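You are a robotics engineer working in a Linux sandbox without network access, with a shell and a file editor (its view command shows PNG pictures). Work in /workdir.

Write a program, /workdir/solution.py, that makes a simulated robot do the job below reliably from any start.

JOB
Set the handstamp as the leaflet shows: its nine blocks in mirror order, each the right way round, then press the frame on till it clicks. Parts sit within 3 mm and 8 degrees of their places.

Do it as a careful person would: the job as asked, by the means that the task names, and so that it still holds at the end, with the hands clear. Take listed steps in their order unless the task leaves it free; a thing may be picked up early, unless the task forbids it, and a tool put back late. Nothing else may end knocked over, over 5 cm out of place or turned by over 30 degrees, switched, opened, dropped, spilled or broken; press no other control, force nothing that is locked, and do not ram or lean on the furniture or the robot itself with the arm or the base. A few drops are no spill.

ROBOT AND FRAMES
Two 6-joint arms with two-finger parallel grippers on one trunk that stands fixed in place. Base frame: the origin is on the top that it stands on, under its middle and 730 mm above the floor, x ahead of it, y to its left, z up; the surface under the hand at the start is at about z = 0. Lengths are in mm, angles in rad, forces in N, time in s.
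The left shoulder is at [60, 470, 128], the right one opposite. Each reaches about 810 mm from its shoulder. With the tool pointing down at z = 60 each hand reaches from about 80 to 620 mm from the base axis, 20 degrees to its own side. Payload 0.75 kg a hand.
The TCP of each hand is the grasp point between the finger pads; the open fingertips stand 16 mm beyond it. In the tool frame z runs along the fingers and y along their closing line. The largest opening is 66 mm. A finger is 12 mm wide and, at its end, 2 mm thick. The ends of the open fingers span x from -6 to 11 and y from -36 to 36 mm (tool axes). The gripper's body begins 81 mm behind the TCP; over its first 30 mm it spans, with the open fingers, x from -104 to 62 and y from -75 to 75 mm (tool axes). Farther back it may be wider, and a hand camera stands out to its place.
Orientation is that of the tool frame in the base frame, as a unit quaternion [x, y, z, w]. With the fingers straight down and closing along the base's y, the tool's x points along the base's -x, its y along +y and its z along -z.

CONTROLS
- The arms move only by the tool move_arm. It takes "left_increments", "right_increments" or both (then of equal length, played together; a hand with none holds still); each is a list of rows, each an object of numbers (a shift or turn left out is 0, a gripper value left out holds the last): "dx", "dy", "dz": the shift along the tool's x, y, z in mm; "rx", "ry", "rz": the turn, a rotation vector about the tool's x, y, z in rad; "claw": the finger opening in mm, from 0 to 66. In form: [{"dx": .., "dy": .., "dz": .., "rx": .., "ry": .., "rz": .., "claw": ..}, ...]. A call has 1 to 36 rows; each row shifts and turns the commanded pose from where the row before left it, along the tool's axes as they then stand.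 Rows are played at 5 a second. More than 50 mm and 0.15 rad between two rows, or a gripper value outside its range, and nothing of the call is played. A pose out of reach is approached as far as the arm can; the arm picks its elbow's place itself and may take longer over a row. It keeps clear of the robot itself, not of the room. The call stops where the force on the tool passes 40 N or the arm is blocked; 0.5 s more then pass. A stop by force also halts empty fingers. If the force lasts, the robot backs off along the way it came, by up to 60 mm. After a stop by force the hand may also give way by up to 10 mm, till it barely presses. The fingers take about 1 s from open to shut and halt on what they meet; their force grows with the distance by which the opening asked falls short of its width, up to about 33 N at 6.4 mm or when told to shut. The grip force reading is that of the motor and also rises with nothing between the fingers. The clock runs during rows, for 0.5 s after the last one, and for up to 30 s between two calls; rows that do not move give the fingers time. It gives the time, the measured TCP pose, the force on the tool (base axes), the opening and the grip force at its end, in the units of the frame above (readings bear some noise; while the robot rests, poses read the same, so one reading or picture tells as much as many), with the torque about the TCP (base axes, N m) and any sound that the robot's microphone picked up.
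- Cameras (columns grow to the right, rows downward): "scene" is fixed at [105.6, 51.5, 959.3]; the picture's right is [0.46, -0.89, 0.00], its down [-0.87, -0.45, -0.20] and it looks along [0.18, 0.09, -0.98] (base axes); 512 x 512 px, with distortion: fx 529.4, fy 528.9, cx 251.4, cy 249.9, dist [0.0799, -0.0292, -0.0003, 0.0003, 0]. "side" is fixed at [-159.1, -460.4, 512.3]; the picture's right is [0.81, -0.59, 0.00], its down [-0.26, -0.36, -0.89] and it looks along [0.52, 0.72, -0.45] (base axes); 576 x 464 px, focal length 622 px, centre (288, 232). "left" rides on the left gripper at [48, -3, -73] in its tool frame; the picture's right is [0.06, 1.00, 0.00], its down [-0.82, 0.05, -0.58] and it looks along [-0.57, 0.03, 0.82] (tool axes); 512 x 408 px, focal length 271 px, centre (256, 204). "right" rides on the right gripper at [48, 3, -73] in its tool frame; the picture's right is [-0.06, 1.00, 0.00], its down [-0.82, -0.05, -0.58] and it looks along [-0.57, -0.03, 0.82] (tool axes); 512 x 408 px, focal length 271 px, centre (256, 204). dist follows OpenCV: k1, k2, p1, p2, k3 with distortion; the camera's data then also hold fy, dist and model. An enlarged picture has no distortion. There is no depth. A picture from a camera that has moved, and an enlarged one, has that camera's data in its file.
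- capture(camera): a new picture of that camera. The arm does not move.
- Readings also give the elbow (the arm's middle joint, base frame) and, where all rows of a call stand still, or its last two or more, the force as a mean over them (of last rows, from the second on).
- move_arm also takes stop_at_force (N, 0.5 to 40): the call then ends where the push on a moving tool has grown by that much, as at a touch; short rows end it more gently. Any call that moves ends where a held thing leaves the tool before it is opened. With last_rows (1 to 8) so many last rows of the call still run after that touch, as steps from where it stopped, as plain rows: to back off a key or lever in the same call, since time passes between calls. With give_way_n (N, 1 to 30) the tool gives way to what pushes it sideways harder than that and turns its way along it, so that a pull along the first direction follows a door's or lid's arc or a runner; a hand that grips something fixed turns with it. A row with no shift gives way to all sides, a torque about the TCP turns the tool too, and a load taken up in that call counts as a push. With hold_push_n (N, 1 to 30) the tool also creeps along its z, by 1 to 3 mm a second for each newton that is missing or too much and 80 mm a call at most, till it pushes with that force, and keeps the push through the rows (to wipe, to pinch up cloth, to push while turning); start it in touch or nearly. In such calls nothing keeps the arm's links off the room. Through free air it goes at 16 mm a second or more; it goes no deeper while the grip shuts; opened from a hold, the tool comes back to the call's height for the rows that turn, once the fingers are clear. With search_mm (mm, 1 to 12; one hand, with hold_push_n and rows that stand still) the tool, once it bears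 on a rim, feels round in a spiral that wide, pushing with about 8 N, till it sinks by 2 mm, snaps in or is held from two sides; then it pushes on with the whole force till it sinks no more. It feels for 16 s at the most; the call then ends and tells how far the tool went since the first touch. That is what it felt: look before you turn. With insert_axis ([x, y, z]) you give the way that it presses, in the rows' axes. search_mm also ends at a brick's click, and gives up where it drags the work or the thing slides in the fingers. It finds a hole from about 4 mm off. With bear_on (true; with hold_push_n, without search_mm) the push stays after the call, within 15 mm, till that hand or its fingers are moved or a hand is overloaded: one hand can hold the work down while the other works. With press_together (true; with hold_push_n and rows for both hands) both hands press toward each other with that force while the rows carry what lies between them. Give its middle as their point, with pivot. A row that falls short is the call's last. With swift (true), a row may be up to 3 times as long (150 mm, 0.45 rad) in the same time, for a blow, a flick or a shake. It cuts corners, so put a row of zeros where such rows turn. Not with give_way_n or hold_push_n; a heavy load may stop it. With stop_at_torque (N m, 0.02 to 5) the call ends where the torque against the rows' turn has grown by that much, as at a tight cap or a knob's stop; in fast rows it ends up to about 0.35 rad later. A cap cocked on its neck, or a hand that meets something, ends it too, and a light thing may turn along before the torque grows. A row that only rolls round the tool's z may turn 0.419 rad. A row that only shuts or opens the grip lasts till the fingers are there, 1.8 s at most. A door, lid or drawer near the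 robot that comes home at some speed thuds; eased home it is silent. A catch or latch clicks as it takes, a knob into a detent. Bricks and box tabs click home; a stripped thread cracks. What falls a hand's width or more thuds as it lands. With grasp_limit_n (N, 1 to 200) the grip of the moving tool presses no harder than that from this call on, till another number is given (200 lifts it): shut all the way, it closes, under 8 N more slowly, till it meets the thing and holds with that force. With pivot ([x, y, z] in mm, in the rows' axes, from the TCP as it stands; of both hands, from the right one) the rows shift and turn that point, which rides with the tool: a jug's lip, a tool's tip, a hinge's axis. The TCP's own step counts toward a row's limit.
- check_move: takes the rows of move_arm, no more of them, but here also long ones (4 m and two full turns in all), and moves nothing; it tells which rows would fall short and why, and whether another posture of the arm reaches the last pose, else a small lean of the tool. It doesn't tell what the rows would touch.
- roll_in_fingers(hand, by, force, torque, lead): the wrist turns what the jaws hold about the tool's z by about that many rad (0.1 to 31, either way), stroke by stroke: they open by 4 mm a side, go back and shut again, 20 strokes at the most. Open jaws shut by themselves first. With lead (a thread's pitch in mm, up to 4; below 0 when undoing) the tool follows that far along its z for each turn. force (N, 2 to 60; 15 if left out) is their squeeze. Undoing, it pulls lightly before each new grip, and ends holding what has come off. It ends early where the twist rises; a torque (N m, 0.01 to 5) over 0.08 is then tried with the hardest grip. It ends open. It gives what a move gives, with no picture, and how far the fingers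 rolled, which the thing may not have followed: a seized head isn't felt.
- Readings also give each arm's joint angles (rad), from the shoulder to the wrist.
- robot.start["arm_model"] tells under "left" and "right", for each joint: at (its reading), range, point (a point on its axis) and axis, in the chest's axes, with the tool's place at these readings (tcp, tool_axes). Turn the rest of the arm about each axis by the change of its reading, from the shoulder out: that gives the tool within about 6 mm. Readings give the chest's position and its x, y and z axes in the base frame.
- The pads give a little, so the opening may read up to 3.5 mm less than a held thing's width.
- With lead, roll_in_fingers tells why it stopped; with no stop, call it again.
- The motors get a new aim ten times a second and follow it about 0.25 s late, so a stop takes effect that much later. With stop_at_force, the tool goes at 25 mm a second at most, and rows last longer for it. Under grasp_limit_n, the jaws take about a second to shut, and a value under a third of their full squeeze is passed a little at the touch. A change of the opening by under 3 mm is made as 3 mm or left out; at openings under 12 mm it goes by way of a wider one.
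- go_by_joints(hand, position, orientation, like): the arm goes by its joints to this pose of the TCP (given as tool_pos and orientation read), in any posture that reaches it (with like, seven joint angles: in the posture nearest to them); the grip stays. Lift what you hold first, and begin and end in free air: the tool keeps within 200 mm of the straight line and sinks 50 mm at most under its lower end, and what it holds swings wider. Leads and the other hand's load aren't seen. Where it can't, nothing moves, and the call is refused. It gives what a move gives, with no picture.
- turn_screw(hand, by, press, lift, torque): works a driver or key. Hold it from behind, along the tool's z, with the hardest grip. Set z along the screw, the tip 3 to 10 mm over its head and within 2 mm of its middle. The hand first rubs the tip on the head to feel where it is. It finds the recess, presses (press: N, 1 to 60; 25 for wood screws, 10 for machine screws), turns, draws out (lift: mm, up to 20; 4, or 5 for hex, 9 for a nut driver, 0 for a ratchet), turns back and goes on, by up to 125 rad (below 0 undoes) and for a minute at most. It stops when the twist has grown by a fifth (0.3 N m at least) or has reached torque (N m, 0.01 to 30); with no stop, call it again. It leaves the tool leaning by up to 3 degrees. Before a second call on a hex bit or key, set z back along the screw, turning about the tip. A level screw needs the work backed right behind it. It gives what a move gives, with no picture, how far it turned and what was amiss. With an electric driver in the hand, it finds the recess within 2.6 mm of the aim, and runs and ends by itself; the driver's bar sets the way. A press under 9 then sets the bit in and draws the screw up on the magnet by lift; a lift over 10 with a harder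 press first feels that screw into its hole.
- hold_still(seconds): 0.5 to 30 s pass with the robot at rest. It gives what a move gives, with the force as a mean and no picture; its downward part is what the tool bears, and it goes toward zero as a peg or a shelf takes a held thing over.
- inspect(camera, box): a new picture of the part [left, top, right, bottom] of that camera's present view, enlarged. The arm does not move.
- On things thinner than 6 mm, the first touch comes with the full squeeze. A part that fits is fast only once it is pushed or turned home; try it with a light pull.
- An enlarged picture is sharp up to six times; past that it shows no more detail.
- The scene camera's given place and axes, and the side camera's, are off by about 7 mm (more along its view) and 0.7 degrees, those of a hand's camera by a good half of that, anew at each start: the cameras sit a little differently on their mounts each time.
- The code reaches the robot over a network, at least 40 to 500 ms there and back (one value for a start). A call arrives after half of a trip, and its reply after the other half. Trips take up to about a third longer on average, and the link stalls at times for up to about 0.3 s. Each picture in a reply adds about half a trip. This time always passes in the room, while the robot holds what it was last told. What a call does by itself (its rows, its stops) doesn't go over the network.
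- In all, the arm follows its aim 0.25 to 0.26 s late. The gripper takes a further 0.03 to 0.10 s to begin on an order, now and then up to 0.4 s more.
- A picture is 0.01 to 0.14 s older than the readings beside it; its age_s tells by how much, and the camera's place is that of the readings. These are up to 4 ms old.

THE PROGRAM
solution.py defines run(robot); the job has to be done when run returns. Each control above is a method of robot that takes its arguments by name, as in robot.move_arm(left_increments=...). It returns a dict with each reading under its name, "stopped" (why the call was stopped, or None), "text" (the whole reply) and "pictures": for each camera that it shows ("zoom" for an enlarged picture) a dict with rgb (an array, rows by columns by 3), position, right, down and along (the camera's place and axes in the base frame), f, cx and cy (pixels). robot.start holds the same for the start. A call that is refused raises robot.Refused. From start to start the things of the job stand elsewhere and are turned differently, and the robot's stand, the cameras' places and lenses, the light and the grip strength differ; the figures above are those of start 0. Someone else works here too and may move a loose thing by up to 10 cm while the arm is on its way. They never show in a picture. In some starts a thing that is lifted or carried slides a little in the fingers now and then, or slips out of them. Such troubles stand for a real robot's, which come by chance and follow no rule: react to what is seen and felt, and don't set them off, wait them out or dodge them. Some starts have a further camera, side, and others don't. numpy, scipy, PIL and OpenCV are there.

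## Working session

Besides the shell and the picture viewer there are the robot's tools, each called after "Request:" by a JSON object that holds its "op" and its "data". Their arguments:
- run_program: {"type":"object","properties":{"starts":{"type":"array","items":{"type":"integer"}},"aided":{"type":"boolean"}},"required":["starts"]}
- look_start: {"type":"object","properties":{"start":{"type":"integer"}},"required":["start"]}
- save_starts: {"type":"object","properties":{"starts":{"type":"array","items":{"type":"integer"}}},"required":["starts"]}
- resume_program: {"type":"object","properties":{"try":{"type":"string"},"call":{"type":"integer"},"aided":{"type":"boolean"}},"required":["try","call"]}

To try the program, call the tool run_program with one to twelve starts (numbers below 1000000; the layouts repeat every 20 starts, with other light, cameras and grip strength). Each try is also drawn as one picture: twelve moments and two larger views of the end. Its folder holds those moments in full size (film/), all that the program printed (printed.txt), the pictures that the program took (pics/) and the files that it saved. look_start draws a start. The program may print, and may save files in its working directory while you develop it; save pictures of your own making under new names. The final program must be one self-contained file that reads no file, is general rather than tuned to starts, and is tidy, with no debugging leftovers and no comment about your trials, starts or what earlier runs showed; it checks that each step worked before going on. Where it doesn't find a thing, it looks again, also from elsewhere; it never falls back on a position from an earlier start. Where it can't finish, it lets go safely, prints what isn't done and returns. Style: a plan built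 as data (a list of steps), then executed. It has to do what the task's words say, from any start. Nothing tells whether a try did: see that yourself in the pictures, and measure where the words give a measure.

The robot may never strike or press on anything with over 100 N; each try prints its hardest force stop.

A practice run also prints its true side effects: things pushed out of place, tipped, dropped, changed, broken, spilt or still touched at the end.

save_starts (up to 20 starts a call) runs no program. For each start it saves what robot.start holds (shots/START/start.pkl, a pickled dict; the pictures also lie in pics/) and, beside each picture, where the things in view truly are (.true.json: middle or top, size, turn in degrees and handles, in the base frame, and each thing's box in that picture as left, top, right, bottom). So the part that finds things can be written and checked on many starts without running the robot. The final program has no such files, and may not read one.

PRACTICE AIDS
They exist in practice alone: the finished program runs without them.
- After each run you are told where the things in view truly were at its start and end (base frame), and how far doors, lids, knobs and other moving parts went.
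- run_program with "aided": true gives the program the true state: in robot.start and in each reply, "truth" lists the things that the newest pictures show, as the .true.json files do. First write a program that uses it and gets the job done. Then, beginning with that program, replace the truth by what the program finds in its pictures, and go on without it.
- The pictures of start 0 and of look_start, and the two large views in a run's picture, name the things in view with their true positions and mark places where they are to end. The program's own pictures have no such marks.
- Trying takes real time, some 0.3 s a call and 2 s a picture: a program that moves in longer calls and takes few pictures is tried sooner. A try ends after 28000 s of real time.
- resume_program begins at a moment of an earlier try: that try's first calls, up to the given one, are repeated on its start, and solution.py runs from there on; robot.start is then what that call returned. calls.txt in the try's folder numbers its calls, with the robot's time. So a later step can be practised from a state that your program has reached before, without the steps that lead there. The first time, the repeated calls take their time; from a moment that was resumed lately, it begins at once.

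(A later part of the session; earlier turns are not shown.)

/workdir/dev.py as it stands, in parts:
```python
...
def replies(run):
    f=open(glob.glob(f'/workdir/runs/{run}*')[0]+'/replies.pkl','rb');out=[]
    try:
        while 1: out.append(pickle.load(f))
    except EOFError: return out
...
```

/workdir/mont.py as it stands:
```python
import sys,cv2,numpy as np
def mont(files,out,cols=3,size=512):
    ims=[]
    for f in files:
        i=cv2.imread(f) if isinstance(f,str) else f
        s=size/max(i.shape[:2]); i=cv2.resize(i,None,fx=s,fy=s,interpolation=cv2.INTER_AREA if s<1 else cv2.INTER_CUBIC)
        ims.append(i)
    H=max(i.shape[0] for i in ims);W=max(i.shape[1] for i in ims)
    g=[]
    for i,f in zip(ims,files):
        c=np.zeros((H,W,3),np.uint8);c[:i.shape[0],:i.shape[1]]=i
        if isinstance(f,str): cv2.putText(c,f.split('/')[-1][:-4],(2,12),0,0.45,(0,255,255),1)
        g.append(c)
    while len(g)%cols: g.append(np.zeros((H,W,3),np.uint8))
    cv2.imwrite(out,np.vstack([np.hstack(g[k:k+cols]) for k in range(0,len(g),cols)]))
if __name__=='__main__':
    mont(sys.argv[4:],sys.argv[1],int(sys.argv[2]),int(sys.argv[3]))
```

```bash
cd /workdir && python3 st.py 021_start100 021_start101 | cut -c1-330; grep -h "survey\|fit_holder\|true_up" runs/021_start100/log.txt | cut -c1-260
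```

```text
021_start100 846.0 c644 END real 880
   65.9 c47 SETBACK set_block block M is not found
   76.1 c67 SETBACK set_block block M is not found
   76.1 c85 SETBACK set_block block M is not found
   76.1 c103 SETBACK set_block block M is not found
  c140  pick l M      a2 h4 s3 b0.88 p0.87-0.99 (0.2 11.9 p0 0.91) 
  c179  pick r I      a1 h2 s4 b0.89 p0.97-0.99 (-0.1 11.7 p8 1.00) c209 M [271. 26. 65. -90. 8.]
  c211  pick r N      a1 h2 s3 b0.98 p0.98-1.00 (-0.4 12.4 p0 0.91) c222 M [270. 26. 64. -90. 0.]
  c241  pick l T      a1 h13 s10 b0.85 p0.87-1.00 (-0.9 13.3 p7 0.91) (1.6 12.0 p-4 0.97) c308 sight_pocket block T has moved in the fingers t_pocket:0.97/0.97/56
  c337  pick r 4      a2 h5 s3 b0.99 p0.95-1.00 (0.8 12.7 p15 1.00) 
  c382  pick l 7      a1 h4 s3 b0.81 p0.81-0.95 (0.9 11.6 p0 1.00) 
  c420  pick l 2      a1 h2 s3 b0.97 p0.90-0.93 (-0.4 11.3 p0 0.99) 
  c450  pick l 3      a1 h3 s3 b0.99 p0.89-0.96 (0.2 11.2 p-0 1.00) 
  c483  pick l 8      a0 h0 s0   c486 sight_block block 8 is not where it was | c518 sight_holder the right camera does not find the holder | c552 sight_holder the right camera does not find the holder | c583 sight_holder the right camera does not find the holder | c613 sight_holder the right
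021_start101 1374.9 c853 END real 1269
  c43   pick l M      a2 h0 s6 b0.74  (-0.1 12.8 p0 0.89) (0.0 12.7 p0 0.88) relay
  c69   pick r M      a1 h5 s3 b0.89 p0.87-0.99 (0.0 13.7 p0 0.91) 
  c111  pick r I      a1 h4 s3 b0.90 p0.93-0.99 (0.3 12.1 p0 1.00) 
  c147  pick r N      a3 h0 s5 b0.69  (-0.5 15.3 p1 0.92) c165 gauge the part is not held as it should be gauge:0.79/0.94/114 gauge:0 | relay
  c217  pick r M      a1 h1 s3 b0.80 p0.84-0.86 (-0.7 13.1 p-0 0.93) 
  c245  pick r I      a4 h0 s6 b0.61  (-0.9 11.6 p-0 0.98) c265 gauge the part is not held as it should be gauge:0.71/1.00/80 gauge:0. | relay
  c296  pick r M      a1 h1 s3 b0.88 p0.95-1.00 (-0.8 11.5 p-0 0.96) 
  c323  pick r I      a1 h3 s3 b0.91 p0.93-0.98 (1.0 11.2 p-0 1.00) c355 M [ 271. -124. 65. -90. 7.]
  c357  pick r N      a1 h2 s3 b0.92 p0.93-0.99 (0.2 12.6 p-0 0.91) c367 M [ 270. -124. 64. -90. 0.]
  c387  pick l T      a1 h4 s3 b0.80 p0.81-0.93 (-0.6 12.2 p-11 0.96) 
  c427  pick r 4      a2 h4 s3 b0.96 p0.97-1.00 (1.4 12.8 p0 0.99) 
  c469  pick l 7      a1 h0 s1 b0.91  c480 pick the fingers do not get down beside the part | c530 sight_holder the left camera does not find the holder | c576 sight_holder the right camera does not find the holder | c623 sight_holder the right camera does not find the holder | c670 sight_holder t
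  c707  pick r M      a2 h23 s7 b0.88 p0.57-0.90 (-1.1 12.7 p-1 0.95) (-0.9 10.1 p-7 0.97) (-0.8 9.8 p-6 0.98) c728 I [ 271. -108. 65. 90. 3.] | c729 I [ 271. -108. 64. 90. 1.] | c733 sight_pocket block M has moved in the fingers t_pocket:0.95/0.95/77 | c743 I [ 271. -108. 65. 90. 5.] | c744 I [ 271. -109. 64. 90. 0.] | c746 I [
  12.1 c24   survey H [277.44  96.34  90.26] seated  | 4[331, -116, -80] 8[265, -117, 95] K[331, -172, -95] 6[265, -173, -85] N[284, -57, -175] I[331, -3, 105] 3[340, 245, -55] 2[342, 326, 40] T[263, 297, -100] 7[263, 242, -85] A[263, 352, -75] | F None d_hold
  25.4 c29   fit_holder r 40 0.84 [ 3.59 12.24  0.79 -3.06 -2.39  3.44] 
  25.4 c29   true_up seen [ 3.59 12.24  0.79  0.07 -2.3   3.5 ] zero [  2.   1.   0.  16. -32. -55.] 
  34.7 c34   fit_holder r 8 0.87 [ 0.24 -0.39  0.29 -3.82  0.38  0.62] 
  34.7 c34   true_up seen [-5.62  7.53  0.41 -3.96  0.08  0.64] zero [  6.   1.  -1. -40. -51. -69.] 
  50.8 c41   fit_holder l 40 0.89 [ 0.42 17.38  4.72  4.    1.47  3.62] 
  50.8 c41   true_up seen [ 0.42 17.38  4.72 -0.04  1.34  3.67] zero [ 2. -6. -6. 12. -5. 62.] 
  65.9 c47   fit_holder l 8 0.87 [ 0.58 -0.87 -2.47  7.82 -1.41  0.07] 
  65.9 c47   true_up seen [ 7.21 14.93 -2.1   7.72 -1.27  0.1 ] zero [ -1.  -5.  -3. 108.  65.  37.] 
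  76.1 c67   survey H [277.43  96.3   90.26] seated  | 4[331, -116, -80] 8[265, -117, 95] K[331, -172, -95] 6[265, -173, -85] N[284, -57, -175] I[331, -3, 105] 3[340, 245, -55] 2[342, 326, 40] T[263, 297, -100] 7[263, 242, -85] A[263, 352, -75] | F None d_hold
  76.1 c85   survey H [277.44  96.33  90.27] seated  | 4[331, -116, -80] 8[265, -117, 95] K[331, -172, -95] 6[265, -173, -85] N[284, -57, -175] I[331, -3, 105] 3[340, 245, -55] 2[342, 326, 40] T[263, 297, -100] 7[263, 242, -85] A[263, 352, -75] | F None d_hold
  76.1 c103   survey H [277.44  96.32  90.26] seated  | 4[331, -116, -80] 8[265, -117, 95] K[331, -172, -95] 6[265, -173, -85] N[284, -57, -175] I[331, -3, 105] 3[340, 245, -55] 2[342, 326, 40] T[263, 297, -100] 7[263, 242, -85] A[263, 352, -75] | F None d_hol
  76.1 c118   survey H [277.36  98.47 -89.74] seated  | A[263, 352, -75] 2[342, 326, 40] 3[340, 245, -55] T[263, 297, -100] 7[263, 241, -85] M[393, 281, 5] 4[331, -117, -80] 8[265, -117, -85] N[284, -57, 5] I[331, -3, -75] K[331, -172, -95] 6[265, -173, -85] |
 101.7 c123   fit_holder r 40 0.94 [  9.09 -19.92   0.1   -0.98  -0.57   0.16] 
 101.7 c123   true_up seen [  9.09 -19.92   0.1    0.    -0.57   0.16] zero [  9.  -0.  -1. -41. -40. -69.] 
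 111.8 c128   fit_holder r 8 0.95 [-0.3  -0.26 -1.05  0.52 -1.56 -0.11] 
 111.8 c128   true_up seen [  6.52 -17.45  -1.07   0.69  -1.56  -0.12] zero [ 13.  -1.   0. -57. -20. -67.] 
 127.8 c135   fit_holder l 40 0.94 [ 1.47 15.84  2.14 -0.3  -0.97 -0.15] 
 127.8 c135   true_up seen [ 1.47 15.84  2.14 -0.   -0.97 -0.15] zero [ -4.  -6.  -7. 114.  56.  31.] 
 136.7 c140   fit_holder l 8 0.95 [ 0.66  0.34 -1.48  4.77 -1.04  0.09] 
 136.7 c140   true_up seen [-1.42 14.49 -1.34  4.6  -1.14  0.1 ] zero [-4. -6. -7. 62.  3. 43.] 
 687.4 c503   survey H [277.94  95.43 -89.75] seated  | M[279, 26, -90] 4[279, 95, -90] N[279, 56, -90] 3[278, 140, -90] 2[279, 125, -90] T[279, 72, -90] I[279, 41, -90] 7[279, 109, -90] A[263, 352, -75] 8[265, -117, -85] K[331, -172, -95] 6[266, -173, -80] | 
 698.0 c508   fit_holder r 40 0.57 [ -3.87 -16.71   2.17  -2.75   0.45  -0.15] 
 703.7 c513   fit_holder r 40 0.67 [ -3.01 -16.59   0.17  -2.58   1.33  -0.04] 
 709.4 c518   fit_holder r 40 0.16 [ 7.65 12.77 28.17 -2.31  7.71  1.45] 
 719.0 c537   survey H [277.88  95.28  90.25] seated  | M[279, 26, -90] 4[279, 95, -90] N[279, 56, 90] 3[279, 140, -90] 2[279, 125, -90] T[279, 72, -90] I[279, 41, 90] 7[279, 109, -90] 8[265, -117, 90] K[331, -172, -95] 6[266, -172, -80] A[263, 353, -75] | F N
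 731.8 c542   fit_holder r 40 0.62 [ 5.05 16.01  6.29 -3.82 -0.91  0.01] 
 737.5 c547   fit_holder r 40 0.61 [ 5.05 17.1   3.25 -2.89 -0.08  0.24] 
 743.1 c552   fit_holder r 40 0.60 [ 3.81 16.5   6.72 -4.96 -1.7  -0.51] 
 754.7 c568   survey H [278.04  94.36 -89.73] seated 423 | M[279, 26, -90] N[279, 56, -90] T[279, 72, -90] I[279, 41, -90] 7[279, 109, -90] A[263, 352, -75] 8[265, -117, -85] K[331, -172, -95] 6[265, -173, -85] | F [429.    37.45  66.1 ] d_holder:0.64/0.00/566
 765.5 c573   fit_holder r 40 0.76 [ -3.43 -17.29   1.52  -2.19   1.61   0.07] 
 771.0 c578   fit_holder r 40 0.26 [ -8.39   4.12  60.03 -15.01   6.76   2.11] 
 776.6 c583   fit_holder r 40 0.26 [ 7.42 12.83 30.16 12.88  9.1   0.59] 
 786.1 c598   survey H [278.04  94.36 -89.73] seated 423 | M[279, 26, -90] N[279, 56, -90] T[279, 72, -90] I[279, 41, -90] 7[279, 109, -90] A[263, 352, -75] 8[265, -117, -85] K[331, -172, -95] 6[265, -173, -85] | F [428.48  38.93  65.96] nd_frame:0.94/0.00/671
 795.5 c603   fit_holder r 40 0.75 [ -3.72 -16.86   2.06  -2.12   1.64   0.11] 
 801.2 c608   fit_holder r 40 0.75 [ -4.06 -16.65  -0.22  -0.8    0.74  -0.22] 
 807.0 c613   fit_holder r 40 0.68 [ -3.69 -17.28   5.01  -6.58   2.04   0.12] 
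 816.6 c628   survey H [278.04  94.36 -89.73] seated 423 | M[279, 26, -90] N[279, 56, -90] T[279, 72, -90] I[279, 41, -90] 7[279, 109, -90] A[263, 352, -75] 8[265, -117, -85] K[331, -172, -95] 6[265, -173, -85] | F [428.98  37.48  66.11] nd_frame:0.91/0.00/649
 825.9 c633   fit_holder r 40 0.70 [ -4.19 -17.29   1.28  -2.22   0.78  -0.12] 
 831.3 c638   fit_holder r 40 0.26 [-2.5  11.08 35.07 -5.2  10.47  2.47] 
 836.8 c643   fit_holder r 40 0.25 [ 6.5  13.51 28.65 13.16  4.7  -0.04] 
```

```bash
cd /workdir && python3 st.py 021_start102 021_start105 021_start107 021_start108 | cut -c1-230; for s in 101 102 105 107 108; do echo $s; grep -h "survey" runs/021_start$s/log.txt | cut -c1-62 | uniq -f2 | head -8; done; grep -h "TRUTH type" runs/021*/log.txt
```

```text
021_start102 2224.7 c1498 END real 2089
  c44   pick l M      a1 h5 s3 b0.90 p0.88-1.00 (-0.6 11.4 p0 0.98) 
  c85   pick r I      a1 h1 s3 b0.92 p0.88-0.99 (-0.5 12.3 p-0 0.98) 
  c115  pick r N      a1 h4 s4 b0.98 p0.93-1.00 (-0.3 12.9 p0 0.92) 
  c154  pick l T      a2 h5 s3 b1.00 p0.94-1.00 (-1.0 12.2 p0 0.98) 
  c201  pick r 4      a4 h6 s3 b0.93 p0.96-1.00 (0.8 11.9 p0 0.99) 
  c254  pick l 7      a1 h1 s3 b0.82 p0.88-0.94 (-1.3 13.0 p0 0.98) 
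  c284  pick l 2      a1 h2 s3 b0.88 p0.96-1.00 (0.7 13.4 p-0 0.98) 
  c315  pick l 3      a1 h4 s4 b0.99 p0.89-0.99 (-0.7 11.3 p0 0.99) 
  c355  pick r 8      a2 h3 s3 b0.94 p0.82-1.00 (-0.4 12.7 p15 1.00) c413 check_row the row does not read as it should
  c427  pick r I      a3 h5 s3 b0.65 p0.58-0.84 (2.4 12.7 p0 0.83) (0.8 10.7 p-14 1.00) c455 N [220. 5. 64. 90. 7.] | c456 N [221. 6. 64. 90. 1.] | c457 sight_pocket block I has moved in the fingers t_pocket:0.77/0.77/48
  c482  pick l N      a2 h20 s6 b0.91 p0.59-0.88 (-0.8 11.6 p-0 0.86) (-0.7 11.6 p-0 0.99) c520 I [220. -10. 65. -90. 6.] | c522 I [220. -10. 64. -90. 0.] | c535 I [220. -11. 65. -90. 6.] | c537 I [220. -10. 64. -90. 0.] | c553 I 
  c592  pick l N      a1 h18 s4 b0.95 p0.57-0.85 (0.1 12.2 p0 0.99) c670 3 [220. 88. 64. -89. 0.] | c673 I [219. -10. 65. -90. 7.]
  c675  pick l T      a1 h3 s4 b0.99 p0.56-0.85 (-0.6 11.1 p-0 0.90) c685 I [220. -10. 64. -90. 0.]
  c710  pick l 4      a1 h4 s3 b0.86 p0.58-0.80 (1.0 10.5 p3 0.94) 
  c746  pick l 7      a2 h20 s7 b0.85 p0.57-0.73 (-0.7 10.9 p0 0.95) (-0.7 10.9 p0 0.98) c770 4 [221. 42. 65. -90. 7.] | c772 4 [221. 43. 64. -90. 0.] | c777 4 [220. 42. 65. -89. 4.] | c779 4 [220. 43. 64. -89. 0.] | c783 4 [220. 
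  c855  pick l T      a1 h8 s4 b0.99 p0.81-0.91 (0.9 10.7 p-1 0.97) 
  c905  pick l 4      a1 h2 s3 b0.92 p0.58-0.91 (0.9 11.6 p2 0.90) 
  c935  pick l 7      a3 h20 s6 b1.00 p0.52-0.72 (0.4 12.2 p0 0.98) (0.5 12.2 p0 0.98) c961 4 [220. 43. 65. -90. 5.] | c963 4 [220. 43. 64. -90. 0.] | c967 4 [220. 43. 65. -90. 3.] | c968 4 [220. 43. 64. -90. 0.] | c977 4 [220. 42
  c1046 pick l T      a2 h3 s3 b0.99 p0.86-0.89 (-0.4 10.3 p-1 0.90) c1061 N [219. 6. 64. 90. 0.] | c1061 4 [219. 44. 64. -90. 0.] | c1061 2 [219. 75. 64. -90. 0.] | c1061 3 [219. 90. 64. -89. 0.]
  c1083 pick l 4      a3 h1 s3 b0.93 p0.80-0.91 (0.3 10.7 p2 0.98) 
  c1116 pick l 7      a2 h20 s6 b0.97 p0.56-0.70 (0.5 11.8 p0 1.00) (0.5 11.8 p0 0.98) c1136 4 [220. 43. 65. -90. 6.] | c1138 4 [220. 43. 64. -90. 0.] | c1139 T [220. 20. 64. -90. 0.] | c1139 4 [219. 42. 65. -90. 6.] | c1139 2 [21
  c1224 pick l 4      a3 h1 s4 b0.94 p0.81-0.91 (0.1 12.7 p1 0.95) 
  c1259 pick l 7      a2 h20 s6 b0.99 p0.57-0.71 (0.6 12.1 p0 0.98) (0.7 12.1 p-0 0.98) c1282 4 [219. 42. 65. -90. 6.] | c1284 4 [220. 42. 64. -89. 0.] | c1288 4 [219. 42. 65. -90. 6.] | c1290 4 [219. 42. 64. -90. 0.] | c1293 4 [2
  c1367 pick l 4      a2 h1 s3 b0.93 p0.81-0.88 (2.4 12.0 p1 0.92) (2.4 12.0 p1 ) c1379 N [220. 4. 64. 90. 0.]
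  c1398 pick l 7      a4 h20 s6 b1.00 p0.57-0.72 (1.8 12.3 p0 0.99) (1.9 12.4 p-0 0.99) c1439 4 [220. 42. 64. -90. 2.] | c1440 4 [220. 42. 64. -90. 4.] | c1442 4 [220. 42. 64. -90. 0.] | c1445 4 [220. 42. 65. -90. 6.] | c1448 4 [2
021_start105 1269.4 c902 END real 1274
  c43   pick l M      a1 h2 s3 b0.91 p0.87-0.99 (0.2 11.1 p0 0.94) 
  c74   pick r I      a1 h2 s3 b0.99 p0.91-0.98 (-0.8 13.0 p1 1.00) (-0.8 15.2 p-0 0.99) c90 sight_pocket block I has moved in the fingers t_pocket:0.97/0.97/60
  c110  pick r N      a1 h4 s3 b0.96 p0.92-1.00 (-1.2 11.4 p0 0.91) (-1.3 12.9 p-0 0.89) c138 sight_pocket block N has moved in the fingers t_pocket:0.71/0.71/60
  c156  pick l T      a3 h1 s3 b0.97 p0.97-1.00 (-0.6 11.4 p0 0.99) 
  c193  pick r 4      a1 h2 s3 b0.92 p0.93-1.00 (-0.9 10.8 p0 0.99) 
  c226  pick l 7      a2 h3 s3 b0.99 p0.86-0.92 (-0.4 11.5 p-0 0.99) 
  c264  pick l 2      a1 h2 s3 b0.90 p0.92-1.00 (-1.1 12.3 p0 0.97) 
  c295  pick l 3      a1 h3 s3 b0.99 p0.97-0.99 (-1.0 12.0 p0 0.99) 
  c328  pick r 8      a1 h8 s4 b0.86 p0.94-1.00 (-0.4 12.9 p15 1.00) c397 check_row the row does not read as it should
  c411  pick r M      a2 h9 s4 b0.88 p0.23-0.81 (-1.5 13.4 p0 0.90) 
  c466  pick r I      a1 h9 s3 b0.87 p0.62-0.88 (-0.3 12.3 p1 0.96) (-1.2 11.1 p5 0.99) c485 N [219. 8. 64. 90. 7.] | c487 sight_pocket block I has moved in the fingers t_pocket:1.00/1.00/62 | c488 N [219. 6. 64. 90. 0.] | c503 M 
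  c526  pick r N      a1 h2 s3 b0.87 p0.53-0.85 (-0.5 11.4 p-0 0.91) c538 T [219. 20. 64. -90. 0.]
  c557  pick l T      a1 h1 s3 b0.97 p0.79-0.97 (-0.3 11.6 p-0 0.95) 
  c587  pick l 7      a3 h21 s6 b0.85 p0.74-1.00 (-0.3 12.0 p0 0.97) (-3.3 11.7 p17 0.91) (-2.9 9.6 p18 1.00) (-2.1 8.6 p10 1.00) (-2.2 9.2 p10 0.98) c610 2 [221. 74. 65. -90. 5.] | c611 2 [220. 73. 64. -90. 0.] | c613 M [220. -24
  c759  pick l 7      a1 h1 s3 b0.91 p0.98-1.00 (0.1 11.3 p0 0.98) 
  c801  lay_frame     a0 h0 s0   
  c805  pick r frame  a1 h3 s3 b0.83  (-33.4 2.7 p-0 0.97) 
  c854  press_frame   a2 h0 s13   c881 frame [227. 78. 67. 89. 0.] | c882 4 [228. 81. 64. -91. 0.] | c882 heard snap | c883 I [227. 28. 64. 89. 0.]
021_start107 741.7 c429 END real 653
  c43   pick l M      a1 h2 s4 b0.86 p0.88-0.96 (-0.1 10.8 p0 0.97) 
  c76   pick r I      a1 h2 s3 b0.95 p0.95-1.00 (0.5 12.5 p-0 1.00) 
  c107  pick r N      a1 h3 s3 b0.89 p0.97-1.00 (0.3 12.6 p0 0.93) 
  c140  pick l T      a1 h1 s3 b0.96 p0.89-0.98 (-0.1 11.9 p-0 0.98) 
  c170  pick r 4      a1 h3 s3 b0.88 p0.96-1.00 (-0.6 12.6 p0 1.00) 
  c205  pick l 7      a1 h1 s3 b0.98 p0.89-0.93 (-0.1 11.5 p0 0.97) 
  c234  pick l 2      a1 h2 s3 b0.99 p0.94-0.97 (-0.1 11.6 p0 0.97) 
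  c266  pick l 3      a1 h2 s3 b0.98 p0.89-0.98 (0.3 12.0 p0 0.99) 
  c296  pick r 8      a1 h1 s3 b0.95 p0.94-0.99 (0.6 10.9 p-0 0.98) 
  c341  lay_frame     a0 h0 s0   
  c345  pick r frame  a1 h1 s3 b0.87  (-34.3 2.7 p-0 0.98) 
  c383  press_frame   a2 h0 s11   c408 frame [220. -8. 66. -90. 0.] | c409 heard snap
021_start108 885.7 c583 END real 857
  c43   pick l M      a3 h0 s6 b0.72  (-0.0 14.3 p-23 0.90) c60 gauge the part is not held as it should be gauge:0.77/0.93/110 gauge:0 | relay
  c90   pick r M      a1 h1 s3 b0.91 p0.94-0.97 (0.6 10.6 p-0 0.91) 
  c117  pick r I      a1 h4 s3 b0.97 p0.93-0.98 (-0.0 10.6 p0 1.00) 
  c153  pick r N      a1 h3 s3 b0.89 p0.97-1.00 (-0.6 11.6 p-0 0.90) 
  c187  pick l T      a1 h1 s3 b0.78 p0.89-0.98 (-0.5 13.1 p-11 0.98) 
  c216  pick r 4      a1 h1 s3 b0.79 p0.99-1.00 (0.4 11.8 p0 0.97) 
  c245  pick l 7      a4 h0 s5 b0.94  (-0.0 13.2 p-18 0.91) (0.0 13.4 p-18 0.92) relay
  c277  pick l 7      a1 h4 s3 b0.92 p0.82-0.93 (-0.7 10.9 p0 0.98) 
  c313  pick l 2      a1 h2 s3 b0.92 p0.89-0.91 (-0.6 10.5 p0 0.97) 
  c346  pick l 3      a1 h1 s3 b0.97 p0.86-0.95 (0.9 11.3 p0 0.99) 
  c373  pick r 8      a2 h5 s3 b0.97 p0.79-1.00 (0.4 11.8 p0 0.95) 
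  c440  lay_frame     a0 h0 s0   
  c445  pick r frame  a1 h8 s7 b0.80  (-33.6 1.7 p-0 0.99) c524 2 [270. -25. 64. -90. 2.] | c528 2 [270. -25. 64. -90. 0.]
  c537  press_frame   a2 h0 s10   c561 frame [270. -58. 66. -90. 0.] | c562 heard snap
101
  12.3 c21   survey H [273.34 -71.45 -89.53] seated  | I[347, 
 330.9 c195   survey H [276.17 -67.66 -90.48] seated  | M[280,
 506.8 c296   survey H [273.92 -68.52 -89.96] seated  | M[279,
 858.7 c498   survey H [274.05 -70.4  -89.63] seated  | M[279,
 930.1 c546   survey H [276.16 -67.88 -90.41] seated  | M[280,
 986.9 c593   survey H [276.16 -67.88 -90.4 ] seated  | M[280,
1102.4 c687   survey H [276.15 -67.89 -90.41] seated  | M[280,
1337.7 c837   survey H [270.39 -38.47 -91.14] seated  | N[273,
102
  12.1 c21   survey H [231.86  37.78 -89.81] seated  | M[295, 
 656.5 c413   survey H [231.86  37.78 -89.81] seated M | 8[232
 908.4 c592   survey H [231.86  37.78 -89.81] seated MI | 8[23
1284.6 c855   survey H [231.86  37.78 -89.81] seated MIN | 8[2
1556.0 c1046   survey H [231.86  37.78 -89.81] seated MIN | 8[
1811.0 c1224   survey H [231.86  37.78 -89.81] seated MINT | 8
105
  11.8 c21   survey H [201.84  29.98 -89.79] seated  | A[186, 
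 622.3 c397   survey H [201.84  29.98 -89.79] seated 438 | M[2
1070.4 c737   survey H [209.24  62.34 -90.71] seated MINT4238 
1161.1 c801   survey H [209.24  62.34 -90.71] seated MINT47238
107
  13.2 c21   survey H [229.01 -10.06 -89.83] seated  | A[215, 
 626.3 c341   survey H [229.01 -10.06 -89.83] seated MINT47238
108
  12.4 c21   survey H [284.48 -47.72 -90.23] seated  | A[267, 
 124.9 c90   survey H [284.49 -47.71 -90.23] seated  | A[267, 
 728.3 c440   survey H [282.18 -49.29 -90.25] seated MINT47238
1205.8 c749 TRUTH type holder [270. -56.  40. -90.   0.]
1205.8 c749 TRUTH type board [330. -57.  27. -90.   0.]
1207.7 c750 TRUTH type holder [270. -54.  40. -90.   0.]
1207.7 c750 TRUTH type board [330. -55.  27. -90.   0.]
1212.6 c753 TRUTH type holder [268. -48.  40. -90.   0.]
1212.6 c753 TRUTH type board [328. -49.  27. -90.   0.]
1217.5 c756 TRUTH type holder [267. -42.  40. -90.   0.]
1217.5 c756 TRUTH type board [327. -43.  27. -90.   0.]
1222.4 c759 TRUTH type holder [266. -34.  40. -91.   0.]
1222.4 c759 TRUTH type board [326. -36.  27. -91.   0.]
1238.9 c769 TRUTH type holder [265. -32.  40. -91.   0.]
1238.9 c769 TRUTH type board [326. -34.  27. -91.   0.]
1255.5 c779 TRUTH type holder [266. -30.  41. -91.   1.]
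1255.5 c779 TRUTH type board [326. -31.  27. -91.   0.]
 940.6 c622 TRUTH type holder [222.  50.  40. -90.   0.]
 940.6 c622 TRUTH type board [282.  49.  27. -90.   0.]
 944.6 c625 TRUTH type holder [223.  52.  40. -90.   0.]
 944.6 c625 TRUTH type board [282.  51.  27. -90.   0.]
 948.6 c628 TRUTH type holder [224.  59.  40. -90.   0.]
 948.6 c628 TRUTH type board [283.  58.  27. -90.   0.]
 952.6 c631 TRUTH type holder [225.  68.  40. -91.   0.]
 952.6 c631 TRUTH type board [285.  66.  27. -91.   0.]
 964.4 c640 TRUTH type holder [227.  76.  40. -91.   0.]
 964.4 c640 TRUTH type board [286.  74.  27. -91.   0.]
```

```bash
cd /workdir && cat t_find.py | head -50; ls runs/021_start100/f00[0-2]*.jpg runs/021_start101/f00[0-2]*.jpg; python3 mont.py v/a.png 3 520 runs/021_start100/f0008.jpg runs/021_start101/f0008.jpg runs/021_start102/f0008.jpg runs/021_start105/f0008.jpg runs/021_start107/f0008.jpg runs/021_start100/f0486.jpg
```

```text
exec(open('dev.py').read())
import time
ims=[]
for k in range(20):
    st=pickle.load(open(f'shots/{k}/start.pkl','rb'));p=st['pictures']['scene']
    K=np.array([[p['f'],0,p['cx']-.5],[0,p['fy'],p['cy']-.5],[0,0,1]]);K2=K.copy();K2[1,1]=p['f']
    p['rgb']=cv2.undistort(p['rgb'],K,np.array(p['dist']),None,K2);s=Shot(p)
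    T={t['name']:t for f in glob.glob(f'shots/{k}/pics/*.true.json') for t in json.load(open(f))['things']}
    t0=time.time();c=holder_candidates(s);h=T['type holder']['centre']
    d=[round(norm(x[:2,3]-h[:2])) for x in c]
    H=c[int(np.argmin(d))];H=H if H[1,0]<0 else H@spin(np.pi)
    f=frame_candidates(s,H@shift(0,60,19-60),(400,160));fr=T['retaining frame']
    print(k,d,round(np.degrees(yaw_of(H))),[round(norm(x[:2,3]-fr['centre'][:2])) for x in f],round(np.degrees(yaw_of(f[0]))-fr['yaw'])%180,round(time.time()-t0,1))
    im=s.image.astype(np.uint8)[...,::-1].copy()
    draw(s,holder_model(),c[0],im=im);draw(s,frame_model(),f[0]@shift(z=-8),im=im,col=(255,0,255));ims.append(label(im,str(k)))
mont(ims,'v/a.png',5,380)
runs/021_start100/f0003.jpg
runs/021_start100/f0006.jpg
runs/021_start100/f0008.jpg
runs/021_start100/f0021.jpg
runs/021_start100/f0022.jpg
runs/021_start100/f0023.jpg
runs/021_start100/f0024.jpg
runs/021_start100/f0026.jpg
runs/021_start100/f0027.jpg
runs/021_start100/f0028.jpg
runs/021_start100/f0029.jpg
runs/021_start101/f0003.jpg
runs/021_start101/f0006.jpg
runs/021_start101/f0008.jpg
runs/021_start101/f0021.jpg
runs/021_start101/f0023.jpg
runs/021_start101/f0024.jpg
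runs/021_start101/f0025.jpg
runs/021_start101/f0026.jpg
runs/021_start101/f0028.jpg
runs/021_start101/f0029.jpg[ WARN:0@0.020] global loadsave.cpp:275 findDecoder imread_('runs/021_start100/f0486.jpg'): can't open/read file: check file path/integrity
Traceback (most recent call last):
  File "/workdir/mont.py", line 17, in <module>
    mont(sys.argv[4:],sys.argv[1],int(sys.argv[2]),int(sys.argv[3]))
    ~~~~^^^^^^^^^^^^^^^^^^^^^^^^^^^^^^^^^^^^^^^^^^^^^^^^^^^^^^^^^^^^
  File "/workdir/mont.py", line 6, in mont
    s=size/max(i.shape[:2]); i=cv2.resize(i,None,fx=s,fy=s,interpolation=cv2.INTER_AREA if s<1 else cv2.INTER_CUBIC)
               ^^^^^^^
AttributeError: 'NoneType' object has no attribute 'shape'
```

```bash
cd /workdir && python3 mont.py v/a.png 3 520 runs/021_start100/f0008.jpg runs/021_start101/f0008.jpg runs/021_start102/f0008.jpg runs/021_start105/f0008.jpg runs/021_start107/f0008.jpg runs/021_start108/f0008.jpg; ls runs/021_start100/pics | head -12
```

```text
000_left.json
000_left.png
000_right.json
000_right.png
000_scene.json
000_scene.png
000_side.json
000_side.png
004_zoom.json
004_zoom.png
008_zoom.json
008_zoom.png
```

View /workdir/v/a.png

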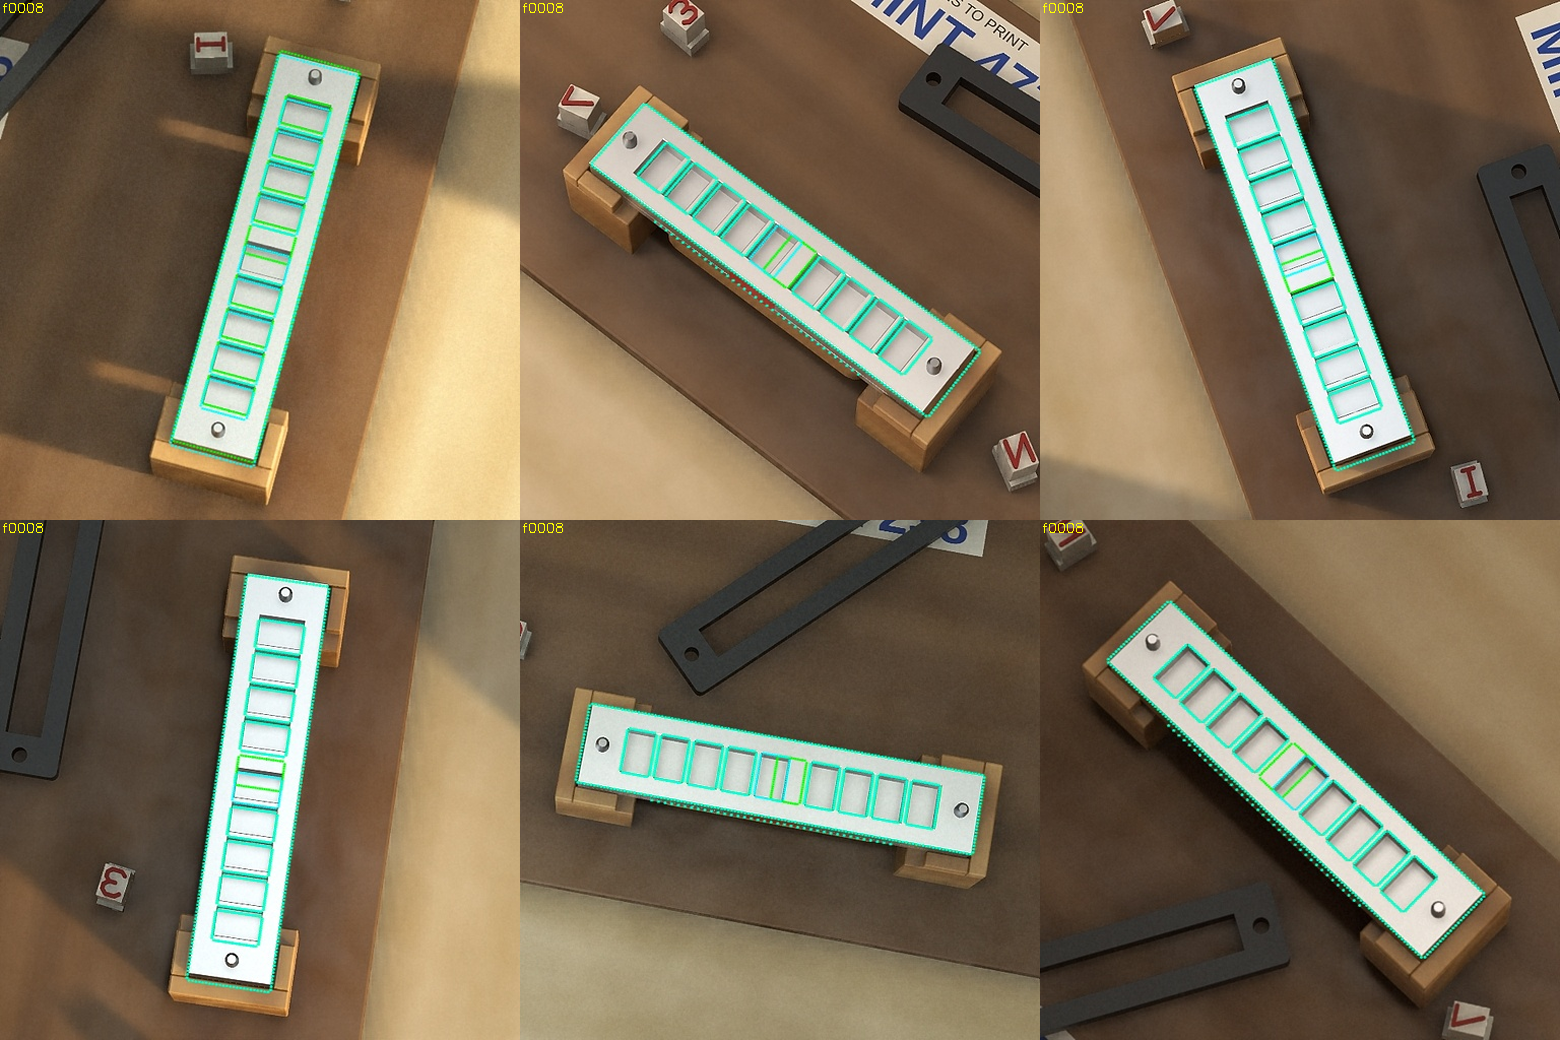

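```bash
cd /workdir && grep -n "c48[0-6] " runs/021_start100/log.txt | cut -c1-200; grep  "c1[56][0-9] \|c2[56][0-9] \|c4[67][0-9] \|c480 " runs/021_start101/log.txt | grep -v " truth " | cut -c1-210; python3 - <<'E'
from dev import *
R=replies('021_start100');n,kw,r=R[486];print(n,kw)
cv2.imwrite('v/x486.png',r['pictures']['zoom']['rgb'][...,::-1])
E
ls runs/021_start101/f016* runs/021_start101/f026* runs/021_start101/f047* runs/021_start108/f00[56]*|xargs -n1 basename|tr '\n' ' '
```

```text
441: 671.3 c480 truth 3 [270. 139.  64. -90.   1.]
442: 671.3 c480   sink 5.2 [274.58 150.46  78.5 ] F [0.2, -0.4, 5.8] 
443: 672.9 c481   grip 23.0 (22.8, 0.0) 
444: 675.3 c483   sight_block l 3 8 d [-0.02 -2.08 -0.23 -0.68] tip [-1.44 -0.42 32.73  1.23 -0.62  0.6 ] ht_block:0.99/1.00/159
445: 675.3 c483 > set_block 8
446: 675.3 c483   plan_block 8 left [ 13.6  -22.92   0.  ] True clear 30.0 
447: 675.3 c483 > pick l 8 22.8 20
448: 681.5 c486 SETBACK sight_block block 8 is not where it was 
449: 681.5 c486 > let_go
 276.4 c151   sight_block r N 25 d [-11.9   -0.85   4.87  -1.17] tip [   5.01    2.21  107.11  -29.53   -1.23 -176.54] ht_block:0.69/0.62/141
 279.6 c153   sight_block r N 8 d [ 5.66  0.25  0.08 -0.48] tip [  -1.86   -1.17   43.29  -35.24   -0.42 -175.79] ht_block:0.80/0.99/163
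 283.9 c155   approach miss [ 1.41 -0.09 -0.22 -0.04 -0.35  0.11] 
 283.9 c156   sight_block r N 8 d [ 0.92 -0.12  0.03 -0.26] tip [   1.28    0.66   31.56  -35.23    0.02 -176.12] ht_block:0.82/0.98/166
 288.4 c158   approach miss [ 0.35  0.43  0.5   0.16 -0.33 -0.08] 
 288.4 c159   sight_block r N 8 d [-0.2   0.1  -0.1  -0.02] tip [   0.27    0.51   32.11  -35.38    0.57 -176.45] ht_block:0.82/0.98/166
 291.6 c160   sink 18.0 [ 267.33 -185.88   43.32] F [-0.5, 0.4, 1.5] 
 293.6 c161   grip 0 20 (13.6, 19.1) 
 296.1 c165 SETBACK gauge the part is not held as it should be gauge:0.79/0.94/114 gauge:0.60/0.57/77
 296.1 c165 > let_go
 296.1 c165   free_spot r N [ 405.29 -310.38  -89.53] 
 296.1 c165 > put_down r
 304.0 c168   gauge r held [ -0.51  -0.04  15.28  37.9    1.06 175.7 ] gauge:0.92/0.94/140
 449.2 c250   sight_block r I 8 d [-0.33 -1.48  1.03 -0.66] tip [   0.51   -0.93   40.61    2.05    1.26 -179.24] ht_block:0.78/1.00/116
 453.6 c252   approach miss [ 0.32  0.91 -0.46  0.05  0.05  0.11] 
 453.6 c253   sight_block r I 8 d [ 3.02  0.28  4.09 -1.81] tip [  -3.07    0.89   25.48   -2.44   -4.17 -178.02] ht_block:0.61/0.73/95
 458.0 c255   approach miss [ 0.6  -0.58  0.36  0.1  -0.13 -0.24] 
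 458.0 c256   sight_block r I 8 d [-2.58 -0.94 -3.09  1.04] tip [  2.3    0.52  33.6   -2.18  -3.72 178.66] ht_block:0.80/1.00/114
 462.4 c258   approach miss [-1.24 -0.1   0.87  0.11 -0.04  0.19] 
 462.4 c259   sight_block r I 8 d [-0.18 -0.11 -0.61  0.22] tip [  0.07  -1.27  31.46  -0.47  -0.32 179.97] ht_block:0.81/1.00/121
 465.7 c260   sink 18.6 [ 277.45 -108.45   78.96] F [0.7, 0.2, 1.6] 
 467.6 c261   grip 0 20 (14.0, 18.5) 
 470.1 c265 SETBACK gauge the part is not held as it should be gauge:0.71/1.00/80 gauge:0.68/1.00/67
 470.1 c265 > let_go
 470.1 c265   free_spot r I [ 403.65 -368.73  -90.48] 
 470.1 c265 > put_down r
 478.1 c268   gauge r held [  -0.92    0.01   11.57    0.55   -0.33 -179.9 ] gauge:0.98/1.00/134
 807.3 c460   sight_pocket r 0 off [-0.77 -0.69  3.75  0.31  0.32 -0.03] H [ 58.74 279.51  60.39   3.38  -1.79  -0.24] t_pocket:1.00/1.00/59 t_pocket:0.99/0.00/221
 811.7 c462   approach 10 miss [ 0.28  0.58 -0.07 -0.06 -0.19 -0.13] 
 811.7 c463   sight_pocket r 0 off [-0.39  0.42  3.04  0.38  0.06 -0.08] H [ 58.58 279.43  60.49   3.19  -1.91  -0.3 ] t_pocket:1.00/1.00/59 t_pocket:0.99/0.00/219
 814.2 c464   sink 7.5 [277.59 -62.41  85.12] F [-0.2, 1.1, 1.2] 
 814.2 c465   sight_pocket r 0 off [ 0.08 -0.07 -4.18  0.16  0.08 -0.01] H [ 58.54 279.16  60.43   3.4   -1.61  -0.34] t_pocket:1.00/1.00/59 t_pocket:0.97/0.00/194
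 816.2 c466   sink 4.1 [277.66 -62.11  81.02] F [0.7, 1.0, 3.4] 
 818.4 c467   grip 23.0 (22.8, 0.1) 
 820.9 c469   sight_block r 4 8 d [ 0.    0.22 -1.06 -0.34] tip [ 0.67 -0.07 40.06  1.88 -1.77  0.6 ] ht_block:0.96/1.00/117
 820.9 c469 > set_block 7
 820.9 c469   plan_block 7 left [17.  0.  0.] True clear 3.0 
 820.9 c469 > pick l 7 22.8 20
 838.9 c474   sight_block l 7 25 d [-9.37 -1.25  1.72  1.21] tip [  8.5    3.05 110.49  -1.53  -0.35  -1.1 ] ht_block:0.91/0.95/165
 842.0 c476   sight_block l 7 8 d [ 1.   -1.58 -0.74  0.13] tip [-0.58  0.86 46.47 -0.01  0.06 -0.18] ht_block:0.99/1.00/180
 846.4 c478   approach miss [-0.2  -0.33 -0.72 -0.07  0.06 -0.15] 
 846.4 c479   sight_block l 7 8 d [-0.09 -0.08  0.06 -0.17] tip [-0.13 -0.48 34.25  0.02  0.13  0.03] ht_block:0.98/1.00/178
 849.6 c480   sink 18.0 [285.07  69.13  52.32] F [-2.4, 6.4, 16.1] 
 849.6 c480 SETBACK pick the fingers do not get down beside the part 
 849.6 c480 > let_go
inspect {'camera': 'left', 'box': [160, 0, 360, 159]}
f0163.jpg f0165.jpg f0168.jpg f0263.jpg f0265.jpg f0268.jpg f0474.jpg f0476.jpg f0479.jpg f0050.jpg f0054.jpg f0058.jpg f0060.jpg f0063.jpg 
```

```bash
cd /workdir && python3 mont.py v/a.png 4 400 v/x486.png runs/021_start101/f0163.jpg runs/021_start101/f0165.jpg runs/021_start101/f0263.jpg runs/021_start101/f0479.jpg runs/021_start101/f0476.jpg runs/021_start108/f0058.jpg runs/021_start108/f0060.jpg; grep "c4[7-8][0-9] " runs/021_start101/log.txt | grep -i "truth" | cut -c1-100; grep "c[456][0-9] " runs/021_start108/log.txt | grep -v " truth " | cut -c1-200 | sed -n 6,30p
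```

```text
  59.2 c43 > pick l M 22.8 20
  68.0 c45   sight_block l M 25 d [ 6.01 -8.    0.36 -2.07] tip [ -7.99   5.94 106.56   1.91 -23.48   2.01] ht_block:0.72/0.86/144
  70.8 c47   sight_block l M 8 d [ 1.63  0.37 -0.97 -0.59] tip [ -1.85   0.2   42.91  -0.25 -22.33   0.47] ht_block:0.82/0.95/164
  74.8 c49   approach miss [ 0.73 -0.98  0.83 -0.08 -0.04 -0.19] 
  74.8 c50   sight_block l M 8 d [ 0.5   0.23 -0.01  0.1 ] tip [ -1.57   0.64  32.45   0.01 -22.88  -0.3 ] ht_block:0.82/0.95/165
  80.7 c53   approach miss [ 0.23 -0.67 -0.28  0.09  0.19  0.21] 
  80.7 c54   sight_block l M 8 d [-0.32  0.09 -0.16 -0.04] tip [ -0.09   0.5   31.49  -0.01 -23.14   0.25] ht_block:0.82/0.94/165
  83.7 c55   sink 18.2 [417.81 158.45  39.68] F [1.1, -0.3, 2.3] 
  85.5 c56   grip 0 20 (13.8, 18.3) 
  87.9 c60 SETBACK gauge the part is not held as it should be gauge:0.77/0.93/110 gauge:0.78/0.93/111
  87.9 c60 > let_go
  87.9 c60   free_spot l M [354.72  12.   -90.23] 
  87.9 c60 > put_down l
  98.1 c63   gauge l held [ -0.01  -0.01  14.27  -0.19 -23.19  -0.22] gauge:0.90/0.93/129
 105.0 c66   approach miss [ 0.79 -0.77  0.58 -0.17 -0.07 -0.17] 
 106.6 c67   sink 3 [362.58   9.89  48.64] F [0.9, -0.9, 2.0] 
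 108.2 c68   sink 3 [362.85  10.16  46.4 ] F [1.1, -1.0, 1.5] 
 109.8 c69   sink 3 [362.7    9.98  43.79] F [1.2, -1.1, 2.0] 
```

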